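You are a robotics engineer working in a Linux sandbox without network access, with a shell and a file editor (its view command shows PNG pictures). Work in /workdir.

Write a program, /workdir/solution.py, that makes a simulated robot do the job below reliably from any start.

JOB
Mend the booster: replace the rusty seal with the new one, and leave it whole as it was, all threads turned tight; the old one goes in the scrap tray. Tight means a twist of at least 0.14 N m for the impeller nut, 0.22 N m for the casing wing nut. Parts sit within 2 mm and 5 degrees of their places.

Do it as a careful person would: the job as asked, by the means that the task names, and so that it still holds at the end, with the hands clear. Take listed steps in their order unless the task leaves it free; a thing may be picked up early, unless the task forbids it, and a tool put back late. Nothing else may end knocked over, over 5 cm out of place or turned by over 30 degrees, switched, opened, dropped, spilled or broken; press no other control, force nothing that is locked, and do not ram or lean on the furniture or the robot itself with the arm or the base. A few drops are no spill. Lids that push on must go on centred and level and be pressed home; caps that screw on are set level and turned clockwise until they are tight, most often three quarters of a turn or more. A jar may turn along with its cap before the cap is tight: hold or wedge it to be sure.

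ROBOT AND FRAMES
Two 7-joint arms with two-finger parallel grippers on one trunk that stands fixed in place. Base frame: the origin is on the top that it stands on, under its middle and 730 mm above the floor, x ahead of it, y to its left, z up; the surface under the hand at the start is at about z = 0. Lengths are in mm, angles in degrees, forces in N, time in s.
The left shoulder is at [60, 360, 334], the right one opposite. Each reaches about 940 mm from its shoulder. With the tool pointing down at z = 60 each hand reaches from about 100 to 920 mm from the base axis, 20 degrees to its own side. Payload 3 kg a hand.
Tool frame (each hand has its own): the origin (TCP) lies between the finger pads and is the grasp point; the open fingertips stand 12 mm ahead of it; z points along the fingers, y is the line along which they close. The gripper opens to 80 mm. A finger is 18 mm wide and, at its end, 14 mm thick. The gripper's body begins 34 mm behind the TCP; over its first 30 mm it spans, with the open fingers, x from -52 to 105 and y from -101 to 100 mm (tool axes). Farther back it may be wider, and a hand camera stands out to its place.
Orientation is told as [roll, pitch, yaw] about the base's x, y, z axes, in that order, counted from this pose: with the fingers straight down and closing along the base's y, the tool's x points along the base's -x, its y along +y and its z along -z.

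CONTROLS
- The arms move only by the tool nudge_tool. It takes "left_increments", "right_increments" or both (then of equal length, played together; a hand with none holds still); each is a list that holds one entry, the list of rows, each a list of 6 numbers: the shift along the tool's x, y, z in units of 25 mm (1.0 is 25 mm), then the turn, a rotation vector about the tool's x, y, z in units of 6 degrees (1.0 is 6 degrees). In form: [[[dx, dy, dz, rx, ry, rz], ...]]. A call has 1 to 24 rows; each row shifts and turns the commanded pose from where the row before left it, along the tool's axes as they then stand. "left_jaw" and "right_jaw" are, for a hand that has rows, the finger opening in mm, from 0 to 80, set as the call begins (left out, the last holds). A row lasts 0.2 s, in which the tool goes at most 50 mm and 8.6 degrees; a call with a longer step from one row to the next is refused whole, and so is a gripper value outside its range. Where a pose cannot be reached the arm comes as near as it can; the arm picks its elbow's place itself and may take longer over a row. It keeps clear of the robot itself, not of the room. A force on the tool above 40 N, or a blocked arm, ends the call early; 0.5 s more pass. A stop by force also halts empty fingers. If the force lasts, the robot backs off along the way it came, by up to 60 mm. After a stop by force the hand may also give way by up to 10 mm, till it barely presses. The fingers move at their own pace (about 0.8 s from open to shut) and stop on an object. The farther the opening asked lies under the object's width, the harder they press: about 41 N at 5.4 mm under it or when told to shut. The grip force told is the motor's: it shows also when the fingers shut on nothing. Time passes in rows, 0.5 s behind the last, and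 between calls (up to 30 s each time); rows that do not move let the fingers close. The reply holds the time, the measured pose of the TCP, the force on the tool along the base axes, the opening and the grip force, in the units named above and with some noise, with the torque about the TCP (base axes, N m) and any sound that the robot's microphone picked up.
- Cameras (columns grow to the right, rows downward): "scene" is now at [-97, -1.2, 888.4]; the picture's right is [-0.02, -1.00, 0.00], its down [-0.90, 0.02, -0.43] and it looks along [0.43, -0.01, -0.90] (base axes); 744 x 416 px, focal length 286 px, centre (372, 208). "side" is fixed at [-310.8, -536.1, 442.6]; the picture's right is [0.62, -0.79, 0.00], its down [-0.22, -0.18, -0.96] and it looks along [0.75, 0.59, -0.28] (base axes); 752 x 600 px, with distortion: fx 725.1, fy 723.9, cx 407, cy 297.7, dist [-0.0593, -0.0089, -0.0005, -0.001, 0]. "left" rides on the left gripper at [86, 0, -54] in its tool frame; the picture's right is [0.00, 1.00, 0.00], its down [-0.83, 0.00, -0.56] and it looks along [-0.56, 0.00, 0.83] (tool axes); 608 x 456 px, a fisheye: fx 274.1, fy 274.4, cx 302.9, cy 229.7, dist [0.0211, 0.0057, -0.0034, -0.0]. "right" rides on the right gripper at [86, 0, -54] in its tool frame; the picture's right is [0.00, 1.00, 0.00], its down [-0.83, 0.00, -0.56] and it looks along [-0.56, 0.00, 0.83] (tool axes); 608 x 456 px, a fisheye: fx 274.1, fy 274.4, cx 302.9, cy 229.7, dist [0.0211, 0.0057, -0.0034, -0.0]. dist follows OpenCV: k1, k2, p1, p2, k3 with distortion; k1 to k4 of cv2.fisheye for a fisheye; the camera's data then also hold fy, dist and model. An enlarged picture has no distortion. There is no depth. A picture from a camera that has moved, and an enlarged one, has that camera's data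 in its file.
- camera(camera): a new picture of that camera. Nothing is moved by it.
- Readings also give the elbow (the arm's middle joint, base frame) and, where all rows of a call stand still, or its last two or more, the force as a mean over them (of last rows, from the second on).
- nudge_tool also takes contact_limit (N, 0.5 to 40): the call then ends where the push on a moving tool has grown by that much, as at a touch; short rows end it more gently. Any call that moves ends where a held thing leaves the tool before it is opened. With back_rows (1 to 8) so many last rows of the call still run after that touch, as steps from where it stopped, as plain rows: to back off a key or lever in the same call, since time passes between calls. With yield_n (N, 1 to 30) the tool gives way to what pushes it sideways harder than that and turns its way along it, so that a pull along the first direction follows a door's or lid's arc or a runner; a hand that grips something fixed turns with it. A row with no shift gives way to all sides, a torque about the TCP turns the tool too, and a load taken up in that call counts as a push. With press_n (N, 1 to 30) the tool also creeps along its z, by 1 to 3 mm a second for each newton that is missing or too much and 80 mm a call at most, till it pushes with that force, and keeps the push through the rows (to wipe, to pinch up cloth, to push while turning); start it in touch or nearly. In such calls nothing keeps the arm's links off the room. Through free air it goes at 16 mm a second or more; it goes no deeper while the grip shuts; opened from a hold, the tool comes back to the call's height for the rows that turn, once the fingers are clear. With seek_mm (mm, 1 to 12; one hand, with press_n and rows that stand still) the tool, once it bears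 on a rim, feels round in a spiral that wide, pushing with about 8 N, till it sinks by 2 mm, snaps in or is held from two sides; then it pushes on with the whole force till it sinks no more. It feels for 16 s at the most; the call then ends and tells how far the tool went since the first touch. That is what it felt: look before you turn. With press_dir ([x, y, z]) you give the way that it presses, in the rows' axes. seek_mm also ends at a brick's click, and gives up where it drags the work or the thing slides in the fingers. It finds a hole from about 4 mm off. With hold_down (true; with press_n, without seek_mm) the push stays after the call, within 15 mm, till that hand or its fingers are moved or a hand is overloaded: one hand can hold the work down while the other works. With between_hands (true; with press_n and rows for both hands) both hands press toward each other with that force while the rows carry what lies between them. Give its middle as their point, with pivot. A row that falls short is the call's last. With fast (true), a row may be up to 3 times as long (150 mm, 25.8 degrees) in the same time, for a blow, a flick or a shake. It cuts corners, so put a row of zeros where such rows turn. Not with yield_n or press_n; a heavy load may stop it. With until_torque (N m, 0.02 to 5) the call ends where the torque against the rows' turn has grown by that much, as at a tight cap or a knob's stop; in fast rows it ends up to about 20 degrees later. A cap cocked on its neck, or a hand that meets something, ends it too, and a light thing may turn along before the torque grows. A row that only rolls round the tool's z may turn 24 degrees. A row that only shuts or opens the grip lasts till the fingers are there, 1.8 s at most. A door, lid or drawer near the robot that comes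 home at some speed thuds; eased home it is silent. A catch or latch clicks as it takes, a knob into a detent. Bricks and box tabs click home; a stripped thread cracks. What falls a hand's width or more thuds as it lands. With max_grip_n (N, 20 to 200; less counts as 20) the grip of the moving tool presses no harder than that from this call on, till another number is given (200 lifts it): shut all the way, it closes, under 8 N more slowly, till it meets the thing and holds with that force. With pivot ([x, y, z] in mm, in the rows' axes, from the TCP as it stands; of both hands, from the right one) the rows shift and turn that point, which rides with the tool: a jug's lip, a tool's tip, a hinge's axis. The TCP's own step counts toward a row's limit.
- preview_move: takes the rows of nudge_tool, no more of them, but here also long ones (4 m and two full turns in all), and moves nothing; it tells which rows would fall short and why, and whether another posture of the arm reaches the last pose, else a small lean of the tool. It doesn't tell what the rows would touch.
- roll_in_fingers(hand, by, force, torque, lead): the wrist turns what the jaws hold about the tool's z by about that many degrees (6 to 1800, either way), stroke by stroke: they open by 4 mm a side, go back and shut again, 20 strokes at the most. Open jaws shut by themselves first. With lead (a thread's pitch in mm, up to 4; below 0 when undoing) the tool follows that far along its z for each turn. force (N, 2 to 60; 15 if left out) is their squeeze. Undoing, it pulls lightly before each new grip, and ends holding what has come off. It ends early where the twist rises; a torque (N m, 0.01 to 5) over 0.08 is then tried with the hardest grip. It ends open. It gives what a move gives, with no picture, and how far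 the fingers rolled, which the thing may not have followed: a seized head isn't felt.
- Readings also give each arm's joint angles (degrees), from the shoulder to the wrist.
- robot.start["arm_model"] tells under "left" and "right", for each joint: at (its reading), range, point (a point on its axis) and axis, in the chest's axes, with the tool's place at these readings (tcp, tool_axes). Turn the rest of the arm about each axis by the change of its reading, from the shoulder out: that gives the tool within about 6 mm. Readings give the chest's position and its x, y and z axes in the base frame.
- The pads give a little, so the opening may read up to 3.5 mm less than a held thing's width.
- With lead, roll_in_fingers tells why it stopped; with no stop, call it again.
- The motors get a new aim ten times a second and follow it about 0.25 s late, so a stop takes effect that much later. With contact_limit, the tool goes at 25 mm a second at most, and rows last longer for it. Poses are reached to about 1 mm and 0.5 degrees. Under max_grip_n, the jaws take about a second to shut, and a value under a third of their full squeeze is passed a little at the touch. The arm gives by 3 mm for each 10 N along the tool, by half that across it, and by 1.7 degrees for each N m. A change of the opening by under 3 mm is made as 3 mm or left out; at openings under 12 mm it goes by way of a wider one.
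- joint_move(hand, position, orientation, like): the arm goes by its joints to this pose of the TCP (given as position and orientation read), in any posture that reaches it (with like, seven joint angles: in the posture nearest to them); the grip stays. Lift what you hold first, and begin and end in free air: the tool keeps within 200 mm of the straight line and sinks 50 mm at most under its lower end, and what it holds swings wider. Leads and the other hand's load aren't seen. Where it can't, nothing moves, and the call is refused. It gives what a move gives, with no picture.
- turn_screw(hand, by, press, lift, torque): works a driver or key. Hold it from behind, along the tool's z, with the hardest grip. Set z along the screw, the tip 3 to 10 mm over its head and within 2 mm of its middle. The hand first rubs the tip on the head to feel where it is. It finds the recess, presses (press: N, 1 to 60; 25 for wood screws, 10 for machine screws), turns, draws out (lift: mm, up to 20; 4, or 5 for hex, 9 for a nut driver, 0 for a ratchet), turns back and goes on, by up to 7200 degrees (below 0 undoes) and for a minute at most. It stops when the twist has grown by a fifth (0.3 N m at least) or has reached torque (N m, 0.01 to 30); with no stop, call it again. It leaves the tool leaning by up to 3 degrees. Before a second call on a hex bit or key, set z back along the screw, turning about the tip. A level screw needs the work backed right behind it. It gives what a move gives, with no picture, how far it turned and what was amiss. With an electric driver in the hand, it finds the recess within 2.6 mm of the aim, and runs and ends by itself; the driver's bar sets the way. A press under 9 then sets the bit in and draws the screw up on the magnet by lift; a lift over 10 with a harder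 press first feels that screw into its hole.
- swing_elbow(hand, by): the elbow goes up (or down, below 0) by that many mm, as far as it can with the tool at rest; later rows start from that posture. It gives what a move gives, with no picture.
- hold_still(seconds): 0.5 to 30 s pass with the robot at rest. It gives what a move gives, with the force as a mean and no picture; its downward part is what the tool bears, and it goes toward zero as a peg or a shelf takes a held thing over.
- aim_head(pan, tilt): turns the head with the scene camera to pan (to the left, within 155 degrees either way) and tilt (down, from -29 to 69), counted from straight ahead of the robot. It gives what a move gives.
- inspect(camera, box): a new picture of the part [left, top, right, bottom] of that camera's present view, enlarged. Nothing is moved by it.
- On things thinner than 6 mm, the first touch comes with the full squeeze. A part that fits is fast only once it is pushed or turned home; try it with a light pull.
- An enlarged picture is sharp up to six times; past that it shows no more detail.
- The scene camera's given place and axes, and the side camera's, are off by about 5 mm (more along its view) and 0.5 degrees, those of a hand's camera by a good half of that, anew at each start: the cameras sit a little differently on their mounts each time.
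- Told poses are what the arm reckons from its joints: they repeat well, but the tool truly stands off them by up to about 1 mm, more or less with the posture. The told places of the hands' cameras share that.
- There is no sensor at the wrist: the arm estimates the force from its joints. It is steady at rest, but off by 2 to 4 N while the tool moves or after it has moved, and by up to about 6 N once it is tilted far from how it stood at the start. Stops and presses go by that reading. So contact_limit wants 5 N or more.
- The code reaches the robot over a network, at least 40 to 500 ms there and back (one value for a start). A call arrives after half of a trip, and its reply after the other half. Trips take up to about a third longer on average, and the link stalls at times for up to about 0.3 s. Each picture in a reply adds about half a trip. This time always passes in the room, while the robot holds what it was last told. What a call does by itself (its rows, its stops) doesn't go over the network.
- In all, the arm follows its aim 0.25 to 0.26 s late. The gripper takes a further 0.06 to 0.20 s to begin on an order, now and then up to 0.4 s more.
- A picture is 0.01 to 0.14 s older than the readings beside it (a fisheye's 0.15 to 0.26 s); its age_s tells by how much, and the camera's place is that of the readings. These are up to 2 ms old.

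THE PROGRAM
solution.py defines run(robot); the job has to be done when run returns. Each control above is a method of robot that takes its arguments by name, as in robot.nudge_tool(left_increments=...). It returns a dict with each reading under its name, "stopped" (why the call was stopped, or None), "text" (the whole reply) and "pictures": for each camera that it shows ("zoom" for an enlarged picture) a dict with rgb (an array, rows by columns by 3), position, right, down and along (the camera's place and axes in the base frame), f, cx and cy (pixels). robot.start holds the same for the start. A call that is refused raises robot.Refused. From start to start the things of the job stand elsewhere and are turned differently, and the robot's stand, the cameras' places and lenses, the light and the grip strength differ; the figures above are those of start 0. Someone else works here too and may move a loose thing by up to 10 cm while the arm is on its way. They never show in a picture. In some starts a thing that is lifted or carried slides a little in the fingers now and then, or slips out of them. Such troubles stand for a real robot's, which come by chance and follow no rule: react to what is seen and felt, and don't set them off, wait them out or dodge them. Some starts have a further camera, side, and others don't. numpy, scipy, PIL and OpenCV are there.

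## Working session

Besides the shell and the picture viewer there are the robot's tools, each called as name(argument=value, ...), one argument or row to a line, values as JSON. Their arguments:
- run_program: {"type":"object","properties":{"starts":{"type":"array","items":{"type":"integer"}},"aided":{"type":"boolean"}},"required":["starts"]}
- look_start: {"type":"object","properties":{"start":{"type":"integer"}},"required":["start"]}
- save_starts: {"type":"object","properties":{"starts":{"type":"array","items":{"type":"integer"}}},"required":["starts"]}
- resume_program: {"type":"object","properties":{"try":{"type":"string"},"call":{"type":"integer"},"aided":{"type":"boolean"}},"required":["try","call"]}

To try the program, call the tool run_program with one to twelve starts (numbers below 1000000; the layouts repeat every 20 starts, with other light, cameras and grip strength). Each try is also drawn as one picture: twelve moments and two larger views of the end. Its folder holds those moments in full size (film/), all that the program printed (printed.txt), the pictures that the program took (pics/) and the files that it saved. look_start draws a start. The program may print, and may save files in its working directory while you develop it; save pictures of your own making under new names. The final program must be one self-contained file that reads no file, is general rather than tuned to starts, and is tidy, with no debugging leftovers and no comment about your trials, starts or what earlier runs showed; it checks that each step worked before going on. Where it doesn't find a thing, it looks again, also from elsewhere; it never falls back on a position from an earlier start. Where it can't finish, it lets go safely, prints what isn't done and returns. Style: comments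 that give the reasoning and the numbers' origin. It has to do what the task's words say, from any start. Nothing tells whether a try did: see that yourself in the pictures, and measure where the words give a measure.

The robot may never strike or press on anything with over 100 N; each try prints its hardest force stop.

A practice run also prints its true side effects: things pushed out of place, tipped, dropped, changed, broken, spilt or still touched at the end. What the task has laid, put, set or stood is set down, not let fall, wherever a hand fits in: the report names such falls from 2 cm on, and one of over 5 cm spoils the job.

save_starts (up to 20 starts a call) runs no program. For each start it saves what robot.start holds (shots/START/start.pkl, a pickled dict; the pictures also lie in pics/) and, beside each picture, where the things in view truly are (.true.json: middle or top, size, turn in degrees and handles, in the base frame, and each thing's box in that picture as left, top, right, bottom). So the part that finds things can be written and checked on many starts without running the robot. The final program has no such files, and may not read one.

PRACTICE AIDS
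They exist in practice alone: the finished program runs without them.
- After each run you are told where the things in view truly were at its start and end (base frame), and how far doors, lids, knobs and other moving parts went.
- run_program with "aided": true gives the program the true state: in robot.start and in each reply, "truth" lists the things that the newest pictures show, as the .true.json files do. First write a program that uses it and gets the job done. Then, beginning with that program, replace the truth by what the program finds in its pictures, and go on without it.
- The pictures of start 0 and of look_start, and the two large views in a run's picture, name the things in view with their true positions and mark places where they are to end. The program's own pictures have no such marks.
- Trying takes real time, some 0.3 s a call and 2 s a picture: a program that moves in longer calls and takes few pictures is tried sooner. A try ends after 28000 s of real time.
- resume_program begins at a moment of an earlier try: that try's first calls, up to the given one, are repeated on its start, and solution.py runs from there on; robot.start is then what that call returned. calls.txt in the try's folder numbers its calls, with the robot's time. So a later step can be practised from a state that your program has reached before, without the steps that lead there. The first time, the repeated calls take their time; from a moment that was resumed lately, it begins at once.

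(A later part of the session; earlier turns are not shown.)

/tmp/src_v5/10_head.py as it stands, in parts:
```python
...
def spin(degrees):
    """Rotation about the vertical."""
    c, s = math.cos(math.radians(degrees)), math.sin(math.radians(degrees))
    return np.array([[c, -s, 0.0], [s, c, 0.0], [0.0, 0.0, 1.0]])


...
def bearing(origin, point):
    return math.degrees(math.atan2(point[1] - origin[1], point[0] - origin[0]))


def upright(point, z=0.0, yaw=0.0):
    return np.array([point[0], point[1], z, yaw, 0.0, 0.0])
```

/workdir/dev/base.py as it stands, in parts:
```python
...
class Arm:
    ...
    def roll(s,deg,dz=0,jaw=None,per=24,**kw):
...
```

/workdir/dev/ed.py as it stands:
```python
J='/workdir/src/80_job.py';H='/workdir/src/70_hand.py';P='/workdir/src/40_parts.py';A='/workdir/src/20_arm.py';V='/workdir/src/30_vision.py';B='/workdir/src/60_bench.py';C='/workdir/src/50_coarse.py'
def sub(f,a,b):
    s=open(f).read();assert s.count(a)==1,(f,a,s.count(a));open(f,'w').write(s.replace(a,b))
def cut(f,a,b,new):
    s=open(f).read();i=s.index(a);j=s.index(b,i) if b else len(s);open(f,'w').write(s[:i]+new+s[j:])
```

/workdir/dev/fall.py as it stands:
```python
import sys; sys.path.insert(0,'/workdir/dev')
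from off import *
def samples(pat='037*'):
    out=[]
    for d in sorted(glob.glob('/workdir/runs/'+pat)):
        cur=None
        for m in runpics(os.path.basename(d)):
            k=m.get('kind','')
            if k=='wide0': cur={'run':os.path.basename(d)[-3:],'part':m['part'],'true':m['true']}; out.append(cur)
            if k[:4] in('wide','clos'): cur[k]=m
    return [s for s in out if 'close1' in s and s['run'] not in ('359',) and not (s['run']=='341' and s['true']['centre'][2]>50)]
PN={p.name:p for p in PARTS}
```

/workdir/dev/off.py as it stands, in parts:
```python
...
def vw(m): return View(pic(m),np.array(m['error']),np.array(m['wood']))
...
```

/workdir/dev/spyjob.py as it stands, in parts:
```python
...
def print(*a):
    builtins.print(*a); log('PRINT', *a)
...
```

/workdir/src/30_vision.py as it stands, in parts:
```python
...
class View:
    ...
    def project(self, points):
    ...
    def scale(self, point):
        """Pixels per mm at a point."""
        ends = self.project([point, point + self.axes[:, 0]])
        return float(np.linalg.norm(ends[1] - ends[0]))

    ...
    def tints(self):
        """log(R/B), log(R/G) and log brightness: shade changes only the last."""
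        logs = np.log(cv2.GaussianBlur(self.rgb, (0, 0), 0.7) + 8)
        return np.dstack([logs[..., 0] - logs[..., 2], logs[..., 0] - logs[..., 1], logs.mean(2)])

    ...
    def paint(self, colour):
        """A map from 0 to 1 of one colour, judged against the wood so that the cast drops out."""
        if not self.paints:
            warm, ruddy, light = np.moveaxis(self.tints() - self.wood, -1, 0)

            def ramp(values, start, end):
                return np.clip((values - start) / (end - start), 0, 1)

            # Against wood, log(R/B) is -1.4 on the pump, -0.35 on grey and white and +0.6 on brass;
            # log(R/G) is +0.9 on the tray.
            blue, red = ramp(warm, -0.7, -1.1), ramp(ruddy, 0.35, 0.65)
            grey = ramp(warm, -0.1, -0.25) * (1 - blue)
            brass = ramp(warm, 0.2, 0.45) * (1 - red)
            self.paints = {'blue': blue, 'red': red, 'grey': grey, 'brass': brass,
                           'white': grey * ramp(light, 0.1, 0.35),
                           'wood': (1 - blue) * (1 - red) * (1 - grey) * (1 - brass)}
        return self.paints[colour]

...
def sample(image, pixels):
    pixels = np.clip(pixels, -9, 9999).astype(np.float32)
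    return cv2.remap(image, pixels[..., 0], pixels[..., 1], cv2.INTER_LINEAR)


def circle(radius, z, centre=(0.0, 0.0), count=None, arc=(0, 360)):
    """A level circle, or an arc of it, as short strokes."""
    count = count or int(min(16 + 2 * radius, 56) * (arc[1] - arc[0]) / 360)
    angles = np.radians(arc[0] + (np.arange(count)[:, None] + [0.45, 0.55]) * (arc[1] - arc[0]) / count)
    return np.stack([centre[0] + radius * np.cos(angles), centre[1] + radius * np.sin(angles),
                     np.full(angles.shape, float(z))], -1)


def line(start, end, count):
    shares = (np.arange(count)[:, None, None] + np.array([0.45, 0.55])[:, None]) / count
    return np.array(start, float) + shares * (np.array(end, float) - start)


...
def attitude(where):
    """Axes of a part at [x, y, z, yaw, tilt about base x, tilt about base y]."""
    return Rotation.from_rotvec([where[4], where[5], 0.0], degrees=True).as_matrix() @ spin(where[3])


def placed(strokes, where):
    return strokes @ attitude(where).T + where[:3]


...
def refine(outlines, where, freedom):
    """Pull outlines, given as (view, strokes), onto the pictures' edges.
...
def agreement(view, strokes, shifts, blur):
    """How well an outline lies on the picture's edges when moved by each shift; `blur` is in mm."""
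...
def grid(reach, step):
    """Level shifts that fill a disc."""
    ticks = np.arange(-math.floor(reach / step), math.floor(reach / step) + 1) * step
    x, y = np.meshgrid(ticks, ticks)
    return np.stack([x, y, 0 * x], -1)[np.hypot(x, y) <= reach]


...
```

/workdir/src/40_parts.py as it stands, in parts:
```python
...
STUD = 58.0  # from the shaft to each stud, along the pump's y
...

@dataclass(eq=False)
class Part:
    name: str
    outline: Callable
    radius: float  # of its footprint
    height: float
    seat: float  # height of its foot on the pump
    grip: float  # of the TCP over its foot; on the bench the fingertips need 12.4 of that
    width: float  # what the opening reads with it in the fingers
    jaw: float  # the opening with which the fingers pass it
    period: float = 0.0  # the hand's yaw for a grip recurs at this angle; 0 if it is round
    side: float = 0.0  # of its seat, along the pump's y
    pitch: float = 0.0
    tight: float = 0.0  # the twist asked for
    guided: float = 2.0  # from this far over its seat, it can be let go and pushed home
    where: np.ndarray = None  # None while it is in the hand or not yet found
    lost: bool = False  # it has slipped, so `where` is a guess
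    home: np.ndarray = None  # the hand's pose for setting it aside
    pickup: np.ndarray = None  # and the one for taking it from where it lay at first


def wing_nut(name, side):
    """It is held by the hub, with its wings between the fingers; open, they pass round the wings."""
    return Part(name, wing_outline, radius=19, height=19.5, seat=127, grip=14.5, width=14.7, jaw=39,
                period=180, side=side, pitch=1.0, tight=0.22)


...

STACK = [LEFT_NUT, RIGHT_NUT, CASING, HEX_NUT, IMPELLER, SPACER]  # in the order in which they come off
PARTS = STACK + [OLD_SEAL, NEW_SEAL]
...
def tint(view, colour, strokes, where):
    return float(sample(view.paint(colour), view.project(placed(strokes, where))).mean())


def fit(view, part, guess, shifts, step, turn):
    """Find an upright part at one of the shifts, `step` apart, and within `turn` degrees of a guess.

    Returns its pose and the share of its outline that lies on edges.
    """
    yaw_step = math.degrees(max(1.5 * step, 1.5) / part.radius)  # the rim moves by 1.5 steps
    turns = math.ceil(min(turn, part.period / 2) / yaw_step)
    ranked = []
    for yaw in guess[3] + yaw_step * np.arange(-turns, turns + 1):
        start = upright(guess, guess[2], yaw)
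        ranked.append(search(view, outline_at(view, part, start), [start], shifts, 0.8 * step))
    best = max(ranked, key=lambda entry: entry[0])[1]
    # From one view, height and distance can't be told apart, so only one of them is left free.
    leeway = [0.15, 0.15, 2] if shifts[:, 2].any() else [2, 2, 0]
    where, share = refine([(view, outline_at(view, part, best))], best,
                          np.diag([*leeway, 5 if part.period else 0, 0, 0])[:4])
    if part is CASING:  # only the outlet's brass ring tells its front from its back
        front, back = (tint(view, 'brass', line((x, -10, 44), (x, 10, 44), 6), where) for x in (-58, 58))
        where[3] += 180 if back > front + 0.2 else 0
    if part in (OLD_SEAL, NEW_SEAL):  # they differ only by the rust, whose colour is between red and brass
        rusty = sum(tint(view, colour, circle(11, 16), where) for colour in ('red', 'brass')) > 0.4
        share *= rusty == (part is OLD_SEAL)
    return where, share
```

```bash
cd /workdir && grep -n -B12 -A6 "FIT fit110 spacer" runs/036_start332/log.txt | cut -c1-230; grep -n "FIT fit110" runs/028_start229/log.txt runs/028_start236/log.txt | cut -c1-250; grep -n "FIT.* spacer" runs/036_start332/log.txt | cut -c1-230
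```

```text
585-  #552 t811 nudge r 1 jaw=34.0 [329.8, -179.0, 13.9] [0.2, 0.0, 10.0] F [-1.1, 0.7, 1.9] Mz 0.2 op 34.0 g 0.0 q [32, 18, -3, 165, -19, -3, 38] el [213, -271, 608]  
586-  #553 preview every row is in reach
587-  #554 t814 nudge r 7  [329.3, -179.5, 215.1] [0.0, -0.1, 10.0] F [-0.8, 2.3, -1.0] Mz -0.14 op 34.0 g 0.0 q [17, -31, 20, 167, 14, 44, 13] el [-40, -362, 645]  
588-  #555 t815 swing r 0 hand=right by=200 [329.5, -179.4, 215.1] [0.0, -0.1, 10.0] F [-0.8, 2.2, -1.0] Mz -0.13 op 34.0 g 0.2 q [17, -31, 20, 167, 14, 44, 13] el [-39, -362, 645]  right hand out of reach, approached as far as th
589-  #556 preview every row is in reach
590-  #557 t819 nudge r 16  [329.9, -179.0, 214.6] [0.2, 0.1, 120.1] F [-1.8, -0.3, -0.3] Mz 0.01 op 34.0 g 0.1 q [37, -29, -3, 167, -3, 43, -84] el [-3, -413, 650]  
591-  #558 inspect right
592-FIT fit15 spacer [ 342.45 -184.42    0.    -80.07    0.      0.  ] share 0.03 guess [12.5 -5.1  0.   0.   0.   0. ] true None
593-  #559 preview every row is in reach
594-  #560 preview every row is in reach
595-  #561 t822 nudge r 3  [329.9, -179.0, 214.6] [0.2, 0.1, 120.0] F [-1.9, -0.3, -0.3] Mz 0.02 op 34.0 g 0.0 q [37, -29, -3, 167, -3, 43, -84] el [-3, -413, 650]  
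596-  #562 inspect right
597:FIT fit110 spacer [320.6  -81.     0.   -80.07   0.     0.  ] share 0.83 guess [-9.3 98.3  0.   0.   0.   0. ] true [320. -81.   0. -87.   0.   0.]
598-  #563 inspect right
599-FIT fit5 spacer [320.43 -81.03   0.   -80.07   0.     0.  ] share 0.93 guess [-0.2 -0.   0.   0.   0.   0. ] true [320. -81.   0. -87.   0.   0.]
600-  #564 preview every row is in reach
601-  #565 preview every row is in reach
602-  #566 t828 nudge r 19 jaw=34.0 [320.2, -81.3, 215.1] [0.1, 0.0, 0.0] F [-2.4, 1.2, 1.1] Mz 0.06 op 34.0 g 0.0 q [21, -20, 28, 157, 14, 42, 37] el [9, -338, 656]  
603-  #567 t829 swing r 0 hand=right by=200 [320.2, -81.3, 215.0] [0.1, 0.0, 0.1] F [-2.5, 1.1, 1.1] Mz 0.06 op 34.0 g 0.1 q [21, -20, 28, 157, 14, 42, 37] el [9, -338, 656]  right hand out of reach, approached as far as the arm c
runs/028_start229/log.txt:365:FIT fit110 new seal [ 268.33  175.65    0.   -120.12    0.      0.  ] share 0.98 guess [-16.6 -50.4   0.    0.    0.    0. ] true [268. 175.   0. 168.   0.   0.]
runs/028_start236/log.txt:528:FIT fit110 casing [ 612.51 -160.52    0.     51.59    0.      0.  ] share 0.81 guess [72.6 34.6  0.  51.6  0.   0. ] true [ 611.96 -161.1     0.     52.      0.      0.  ]
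runs/028_start236/log.txt:588:FIT fit110 casing [ 598.69 -178.38    0.     51.48    0.      0.  ] share 0.79 guess [23.5 29.1  0.  51.5  0.   0. ] true [ 597.96 -179.1     0.     52.      0.      0.  ]
459:FIT pump spacer [254.56  89.89  99.31  -0.06   0.     0.  ] share 0.79 guess [-0.2 -0.9  1.3  0.   0.   0. ] true [255.  90.  98.   0.   0.   0.]
571:FIT fit15 spacer [ 329.95 -180.07    0.    -80.07    0.      0.  ] share 0.88 guess [ 0.4 -0.4  0.   0.   0.   0. ] true [ 330. -180.    0.  -79.    0.    0.]
581:FIT fit4 spacer [ 329.9  -179.28    0.    -80.07    0.      0.  ] share 0.92 guess [-0.   0.8  0.   0.   0.   0. ] true [ 330. -180.    0.  -79.    0.    0.]
592:FIT fit15 spacer [ 342.45 -184.42    0.    -80.07    0.      0.  ] share 0.03 guess [12.5 -5.1  0.   0.   0.   0. ] true None
597:FIT fit110 spacer [320.6  -81.     0.   -80.07   0.     0.  ] share 0.83 guess [-9.3 98.3  0.   0.   0.   0. ] true [320. -81.   0. -87.   0.   0.]
599:FIT fit5 spacer [320.43 -81.03   0.   -80.07   0.     0.  ] share 0.93 guess [-0.2 -0.   0.   0.   0.   0. ] true [320. -81.   0. -87.   0.   0.]
610:FIT fit4 spacer [320.1  -80.11   0.   -80.07   0.     0.  ] share 0.89 guess [-0.3  0.9  0.   0.   0.   0. ] true [320. -81.   0. -87.   0.   0.]
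624:FIT held spacer [254.55  90.57 142.21   9.53   0.12  -0.  ] share 0.90 guess [-0.7 -0.2  0.1  0.   0.1 -0. ] true [255.  90. 142.   2.   0.   0.]
640:FIT pump spacer [254.87  90.09  99.41  -0.06   0.     0.  ] share 0.79 guess [ 0.1 -0.7  1.4  0.   0.   0. ] true [255.  90.  98.   3.   0.   0.]
```

```bash
cd /workdir && rm src/45_fallen.py && cat > /tmp/e.py <<'E'
import sys; sys.path.insert(0,'/workdir/dev')
from ed import *
# ---- vision
sub(V,'''                           'white': grey * ramp(light, 0.1, 0.35),
''','''                           'white': grey * ramp(light, 0.1, 0.35), 'steel': grey * ramp(light, -0.9, -0.4),
                           'rust': red + brass,
''')
sub(V,'''def placed(strokes, where):''','''def lying(foot, axes):
    """The `where` of a part with these axes."""
    slope = math.degrees(math.acos(np.clip(axes[2, 2], -1, 1)))
    tilt = slope * spin(bearing((0, 0), axes[:, 2]))[:2, 1]
    return np.array([*foot, bearing((0, 0), attitude([0, 0, 0, 0, *tilt]).T @ axes[:, 0]), *tilt])


def placed(strokes, where):''')
# ---- parts
sub(P,'''@dataclass(eq=False)
class Part:
    name: str
    outline: Callable
''','''# A part that has fallen may lie anyhow, so it also has a body: strokes along its edges, each followed
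# by the normals of the two faces that meet there.

def prism(corners, rise):
    corners, rise = np.array(corners, float), np.array(rise, float)
    lasts, up = np.roll(corners, 1, 0), rise / np.linalg.norm(rise)
    sides = np.cross(corners - lasts, up)
    sides *= np.sign(sides[0] @ (corners[0] - corners.mean(0))) / np.linalg.norm(sides, axis=1)[:, None]
    edges = []
    for last, corner, side, beyond in zip(lasts, corners, sides, np.roll(sides, -1, 0)):
        for start, end, face in ((last, corner, -up), (last + rise, corner + rise, up),
                                 (corner, corner + rise, beyond)):
            strokes = line(start, end, math.ceil(np.linalg.norm(end - start) / 3))
            edges += [(*stroke, side, face) for stroke in strokes]
    return np.array(edges)


def drum(radius, low, high, count=None):
    count = count or int(2.2 * radius + 4)
    return prism([spin(360 * i / count) @ [radius, 0, low] for i in range(count)], (0, 0, high - low))


def ring(radius, z, facing):
    """A circle drawn on a body: on its top (facing 1), under its foot (-1) or round its side (0)."""
    return np.array([(*stroke, (0, 0, facing) if facing else stroke.mean(0) * [1, 1, 0] / radius, (0, 0, 0))
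                     for stroke in circle(radius, z, count=int(2 * radius + 4))])


def visible(body, toward):
    """The strokes of a body that show from that side: sharp edges, and the flanks of what is round."""
    facing = body[:, 2:] @ toward > 0
    sharp = (body[:, 2] * body[:, 3]).sum(1) < 0.8
    return body[np.where(sharp, facing.any(1), facing[:, 0] != facing[:, 1]), :2]


WING = [(8, 3.1), (11, 4.3), (17.8, 11.3), (18.4, 16.2), (15.6, 19.3), (11.9, 17.8), (6.4, 9.5)]
WING_BODY = [drum(8, 0.2, 7.9), ring(3.4, 8.5, 1), ring(6.8, 9, 1), ring(4.2, 0, -1),
             *(prism([(side * x, -2, z) for x, z in WING], (0, 4, 0)) for side in (-1, 1))]
CASING_BODY = [drum(18.7, 45.2, 68), ring(14.25, 68.3, 1), ring(36.9, 45.15, 1), ring(39.9, 41.75, 1)]
HEX_BODY = [drum(10.97, 0, 13, 6), ring(4.2, 13, 1), ring(4.2, 0, -1)]
IMPELLER_BODY = [drum(29, 0.2, 9.6), ring(17.05, 9.6, 1), ring(10, 11.7, 1), ring(5.35, 11.6, 1),
                 ring(5.35, 0.2, -1)]
SPACER_BODY = [drum(10.9, 0.2, 8.8), ring(6.3, 8.6, 1), ring(6.3, 0.4, -1)]
SEAL_BODY = [drum(13.9, 0.2, 15.8), ring(14, 3.5, 0), ring(14, 12.7, 0), ring(6.4, 15.7, 1), ring(6.4, 0.3, -1)]


@dataclass(eq=False)
class Part:
    name: str
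    outline: Callable
    body: list
''')
sub(P,'''    period: float = 0.0  #''','''    colours: tuple = ('grey', 'steel')  # the second one shows on the pump's black plate
    reversible: bool = False  # either end may be up
    period: float = 0.0  #''')
sub(P,'''    lost: bool = False  # it has slipped, so `where` is a guess''','''    fallen: bool = False  # it has slipped and hasn't been seen standing since''')
cut(P,"    return Part(name, wing_outline","STACK = [",'''    return Part(name, wing_outline, WING_BODY, radius=19, height=19.5, seat=127, grip=14.5, width=14.7,
                jaw=39, period=180, side=side, pitch=1.0, tight=0.22)


LEFT_NUT, RIGHT_NUT = wing_nut('left wing nut', STUD), wing_nut('right wing nut', -STUD)
CASING = Part('casing', casing_outline, CASING_BODY, radius=69, height=68, seat=82, grip=62, width=37.6,
              jaw=54, colours=('blue',), period=180)
HEX_NUT = Part('impeller nut', hex_outline, HEX_BODY, radius=11, height=13, seat=119, grip=14.5, width=18.3,
               jaw=30, reversible=True, period=60, pitch=1.25, tight=0.14)
IMPELLER = Part('impeller', impeller_outline, IMPELLER_BODY, radius=29, height=12, seat=107, grip=14.5,
                width=57.4, jaw=74, colours=('brass',))
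SPACER = Part('spacer', spacer_outline, SPACER_BODY, radius=11, height=9, seat=98, grip=14, width=21, jaw=34,
              reversible=True)
# On the shaft a seal can't be gripped lower than 20: the camera's bracket would meet a stud.
OLD_SEAL = Part('rusty seal', seal_outline, SEAL_BODY, radius=14, height=16, seat=82, grip=20, width=26.8,
                jaw=35, colours=('rust',), reversible=True)
NEW_SEAL = Part('new seal', seal_outline, SEAL_BODY, radius=14, height=16, seat=82, grip=15, width=26.8,
                jaw=42, guided=28)

''')
cut(P,"    if part in (OLD_SEAL, NEW_SEAL):  # they",None,'''    if part is NEW_SEAL and tint(view, 'rust', circle(11, 16), where) > 0.4:  # that is the old one
        share = 0.0
    return where, share


def blobs(views, part, places):
    """The places, as (score, place), at which all views show a patch of the part's colour and size."""
    size, scores = min(part.radius, 12 if part.radius < 20 else 35), np.ones(len(places))
    for view in views:
        blur = size * view.scale(places.mean(0))
        patches = np.max([cv2.GaussianBlur(paint, (0, 0), 0.5 * blur) - cv2.GaussianBlur(paint, (0, 0), 1.5 * blur)
                          for paint in map(view.paint, part.colours)], axis=0)
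        scores = np.minimum(scores, sample(patches, view.project(places)[None])[0])
    while scores.max() > 0.12:  # a part in plain view scores 0.3 to 0.6
        best = scores.argmax()
        yield scores[best], places[best]
        scores[np.linalg.norm(places[:, :2] - places[best, :2], axis=1) < size + 4] = 0


def attitudes(part):
    """The ways in which a part can lie, so close that its rim moves by 4.5 from one to the next."""
    step = math.degrees(4.5 / min(part.radius, 40))
    steepest, period = (50, 0) if part is CASING else (180, part.period)  # of the casing, only the round top
    for tilt in np.linspace(0, steepest, math.ceil(steepest / step) + 1):
        count = math.ceil(360 * math.sin(math.radians(tilt)) / step) or 1
        for heading, yaw in itertools.product(np.arange(count) * 360 / count, np.arange(0, period or 1, step)):
            yield attitude([0, 0, 0, yaw, *spin(heading)[:2, 0] * tilt])


def fit_fallen(views, part, guess, reach):
    """Find a part in any attitude, with its middle within `reach` of a guess.

    Returns its pose and, for the worse view, the share of its outline that lies on edges.
    """
    body = np.concatenate(part.body) - np.outer([1, 1, 0, 0], [0, 0, part.height / 2])

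    def outlines(axes):
        return [(view, visible(body @ axes.T, view.place - guess)) for view in views]

    def shift(axes, middle, step):
        shifts = np.concatenate([grid(6 * step, step) + [0, 0, 2 * step * i] for i in range(-3, 4)])
        scores = sum(agreement(view, strokes[::2] + middle, shifts, 0.6 * step) for view, strokes in outlines(axes))
        return scores.max(), axes, middle + shifts[scores.argmax()]

    def polish(axes, middle):
        middle = shift(axes, middle, reach / 18)[2]
        for _ in range(2):
            where = refine(outlines(axes), upright(middle, middle[2]), np.diag([2, 2, 2, 8, 8, 8]))[0]
            middle, axes = where[:3], attitude(where) @ axes
        # The views disagree by up to a millimetre, so each gets its own leeway.
        share = min(refine([outline], upright(middle, middle[2]), np.eye(6)[:3])[1] for outline in outlines(axes))
        return (share - 0.3) * len(outlines(axes)[0][1]) ** 0.5, share, axes, middle  # more edges count for more

    ranked = sorted((shift(axes, guess, reach / 6) for axes in attitudes(part)), key=lambda entry: -entry[0])
    _, share, axes, middle = max((polish(*entry[1:]) for entry in ranked[:16]), key=lambda entry: entry[0])
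    if part is NEW_SEAL:  # its foot is the black end
        top, foot = (sum(sample(view.tints()[..., 2], view.project(middle + strokes)).mean()
                         for view in views for strokes in [visible(ring(13.9, z, 0) @ axes.T, view.place - middle)])
                     for z in (6.5, -6.5))
        upside_down = foot > top
        print('   ends %.2f' % (top - foot))
    else:
        upside_down = part.reversible and axes[2, 2] < 0
    axes = axes * [1, -1, -1] if upside_down else axes
    return lying(middle - axes[:, 2] * part.height / 2, axes), share
''')
E
python3 /tmp/e.py; sed -i 's/\.lost\b/.fallen/g' src/*.py dev/spyjob.py dev/t37.py
cat > /tmp/b.py <<'E'
import sys,time,pickle; sys.path.insert(0,'/workdir/dev')
from fall import *
S=samples(); k=int(sys.argv[1]); res={}
for i,s in enumerate(S):
    if i%2!=k or i in (16,44) or (len(sys.argv)>2 and str(i) not in sys.argv[2:]): continue
    part=PN[s['part']]; views=[vw(s['close%d'%j]) for j in (0,1)]; t=s['true']; t0=time.time()
    reach=20 if part.radius>20 else 10; rng=np.random.default_rng(i)
    g=np.array(t['centre'])+spin(rng.uniform(0,360))@[reach*(.7 if part is not CASING else .3),0,reach*rng.uniform(-.8,.8)]
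    w,share=fit_fallen(views,part,g,reach); m=placed(np.array([0,0,part.height/2]),w)
    res[i]=w
    print(i,s['run'],part.name,'tilt',t['tilt'],'->%.0f'%np.hypot(*w[4:]),'err',np.round(m-t['centre'],1),'share %.2f'%share,'%.0fs'%(time.time()-t0),flush=True)
pickle.dump(res,open('/tmp/fits%d.pkl'%k,'wb'))
E
export OMP_NUM_THREADS=1; (python3 /tmp/b.py 0 > /tmp/a.txt 2>&1 & python3 /tmp/b.py 1 > /tmp/b.txt 2>&1; wait); cat /tmp/a.txt /tmp/b.txt | sed -e ':a;/ends [-0-9.]*$/{N;s/^ *\(ends [-0-9.]*\)\n\(.*\)/\2 \1/}' | sort -k3,4
```

```text
40 353 casing tilt 0 ->1 err [7.6 9.2 0.3] share 0.72 7s
47 356 casing tilt 0 ->1 err [9.1 7.6 0.3] share 0.70 6s
8 342 casing tilt 0 ->1 err [-3.4 11.1  1.6] share 0.64 6s
2 340 impeller nut tilt 0 ->0 err [ 0.1 -0.3  1. ] share 0.93 3s
22 346 impeller nut tilt 90 ->90 err [0.4 0.2 1.8] share 0.84 3s
29 348 impeller nut tilt 90 ->90 err [-0.2 -0.5  0.5] share 0.87 2s
41 353 impeller nut tilt 90 ->90 err [-0.   0.5  0.4] share 0.85 2s
48 356 impeller nut tilt 90 ->90 err [0.4 0.4 0.2] share 0.72 3s
9 342 impeller nut tilt 90 ->90 err [-0.2  0.4  1.1] share 0.93 3s
10 342 impeller tilt 0 ->1 err [-0.6 -0.3  2. ] share 0.90 7s
17 343 impeller tilt 0 ->2 err [-0.6  0.1  1. ] share 0.88 8s
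23 346 impeller tilt 0 ->0 err [0.  0.5 2.4] share 0.93 7s
3 340 impeller tilt 71 ->70 err [-0.6  0.4  0.3] share 0.88 7s
30 348 impeller tilt 0 ->1 err [0.  0.1 0.5] share 0.93 7s
42 353 impeller tilt 0 ->1 err [0.4 1.  0.3] share 0.92 7s
49 356 impeller tilt 0 ->2 err [-0.8  0.3  1.1] share 0.89 7s
0 340 left wing nut tilt 0 ->2 err [-0.4  0.1  1.5] share 0.56 23s
14 343 left wing nut tilt 117 ->113 err [-0.2  0.5  3. ] share 0.54 24s
20 346 left wing nut tilt 180 ->179 err [0.8 0.3 1.3] share 0.66 25s
27 348 left wing nut tilt 117 ->118 err [ 0.5 -0.1  0.6] share 0.67 23s
34 349 left wing nut tilt 101 ->101 err [-0.1 -0.6  2.7] share 0.64 23s
36 351 left wing nut tilt 117 ->116 err [-0.4  0.6  1.5] share 0.64 23s
38 353 left wing nut tilt 180 ->178 err [1.3 0.1 0.5] share 0.55 23s
45 356 left wing nut tilt 0 ->2 err [0.2 0.2 0.7] share 0.68 23s
5 341 left wing nut tilt 180 ->179 err [-0.2 -0.4  2.4] share 0.56 22s
6 342 left wing nut tilt 169 ->168 err [ 0.1 -0.1  1.6] share 0.66 23s
13 342 new seal tilt 180 ->177 err [-0.  -0.1  2. ] share 0.88 3s ends -1.28
19 343 new seal tilt 90 ->92 err [-0.3  0.5  0.4] share 0.68 3s ends 2.17
26 346 new seal tilt 0 ->3 err [-0.3  0.8  1.8] share 0.78 3s ends 1.37
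33 348 new seal tilt 90 ->90 err [ 0.3  0.9 -0.4] share 0.67 3s ends 1.85
4 340 new seal tilt 0 ->1 err [-1.  -0.1  1.6] share 0.82 3s ends 0.80
52 356 new seal tilt 0 ->1 err [-0.5 -0.1  0.7] share 0.89 3s ends 1.29
1 340 right wing nut tilt 0 ->3 err [ 0.  -0.4  1.8] share 0.67 22s
15 343 right wing nut tilt 0 ->1 err [-0.9  0.4  1.3] share 0.71 24s
21 346 right wing nut tilt 0 ->0 err [0.7 0.2 1.8] share 0.74 24s
28 348 right wing nut tilt 117 ->118 err [-0.3  0.   0.3] share 0.59 24s
35 349 right wing nut tilt 27 ->27 err [ 0.4 -0.6  0.8] share 0.73 21s
37 351 right wing nut tilt 5 ->5 err [-0.1  0.1 -0. ] share 0.71 23s
39 353 right wing nut tilt 0 ->1 err [-0.   0.4 -0.1] share 0.68 22s
46 356 right wing nut tilt 0 ->1 err [-0.1  0.6 -0. ] share 0.69 23s
7 342 right wing nut tilt 0 ->1 err [ 0.3 -0.6  1.6] share 0.69 24s
12 342 rusty seal tilt 90 ->89 err [ 0.1  0.3 -1. ] share 0.78 3s
18 343 rusty seal tilt 0 ->2 err [0.  0.1 1.7] share 0.83 3s
25 346 rusty seal tilt 90 ->90 err [ 0.  -0.   1.2] share 0.59 3s
32 348 rusty seal tilt 90 ->89 err [-0.2 -0.2  0.9] share 0.78 3s
43 353 rusty seal tilt 90 ->89 err [-0.2  0.2  0.2] share 0.70 3s
51 356 rusty seal tilt 90 ->89 err [0.2 0.2 0.4] share 0.62 3s
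11 342 spacer tilt 0 ->1 err [0.2 0.2 1. ] share 1.00 2s
24 346 spacer tilt 0 ->1 err [1.1 0.1 2.4] share 1.00 2s
31 348 spacer tilt 0 ->0 err [ 0.2  0.  -0.5] share 1.00 2s
50 356 spacer tilt 180 ->1 err [-0.2 -0.2  0. ] share 1.00 2s
```

```bash
cd /workdir && sed -i "/print('   ends/d" src/40_parts.py && cat > /tmp/b2.py <<'E'
import sys,time,pickle; sys.path.insert(0,'/workdir/dev')
from fall import *
S=samples(); k=int(sys.argv[1]); out={}
for i,s in enumerate(S):
    if i%2!=k or i in (16,44): continue
    true=PN[s['part']]; views=[vw(s['close%d'%j]) for j in (0,1)]; t=s['true']
    for part in (HEX_NUT,SPACER,NEW_SEAL,LEFT_NUT):
        if part.body is true.body or (part is LEFT_NUT and i not in (2,3,8,9,13,19,33,40,48,50,11,29)): continue
        w,share=fit_fallen(views,part,np.array(t['centre']),10)
        out.setdefault(part.name,[]).append((round(share,2),i,true.name))
for n,l in out.items(): print(n,sorted(l)[::-1][:6])
E
export OMP_NUM_THREADS=1; (python3 /tmp/b2.py 0 > /tmp/a.txt 2>&1 & python3 /tmp/b2.py 1 > /tmp/b.txt 2>&1; wait); cat /tmp/a.txt /tmp/b.txt
```

```text
impeller nut [(0.51, 30, 'impeller'), (0.46, 50, 'spacer'), (0.46, 32, 'rusty seal'), (0.46, 14, 'left wing nut'), (0.44, 20, 'left wing nut'), (0.43, 10, 'impeller')]
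spacer [(0.69, 42, 'impeller'), (0.66, 10, 'impeller'), (0.63, 32, 'rusty seal'), (0.6, 30, 'impeller'), (0.56, 12, 'rusty seal'), (0.44, 46, 'right wing nut')]
new seal [(0.46, 30, 'impeller'), (0.45, 10, 'impeller'), (0.43, 42, 'impeller'), (0.37, 50, 'spacer'), (0.37, 24, 'spacer'), (0.33, 34, 'left wing nut')]
left wing nut [(0.3, 2, 'impeller nut'), (0.29, 50, 'spacer'), (0.28, 48, 'impeller nut'), (0.23, 40, 'casing'), (0.22, 8, 'casing')]
impeller nut [(0.57, 33, 'new seal'), (0.5, 51, 'rusty seal'), (0.5, 23, 'impeller'), (0.49, 31, 'spacer'), (0.47, 25, 'rusty seal'), (0.46, 49, 'impeller')]
spacer [(0.6, 49, 'impeller'), (0.6, 23, 'impeller'), (0.53, 17, 'impeller'), (0.52, 25, 'rusty seal'), (0.52, 3, 'impeller'), (0.5, 19, 'new seal')]
new seal [(0.47, 49, 'impeller'), (0.46, 23, 'impeller'), (0.44, 31, 'spacer'), (0.42, 17, 'impeller'), (0.37, 3, 'impeller'), (0.35, 11, 'spacer')]
left wing nut [(0.47, 33, 'new seal'), (0.36, 19, 'new seal'), (0.32, 13, 'new seal'), (0.31, 3, 'impeller'), (0.28, 11, 'spacer'), (0.27, 29, 'impeller nut')]
```

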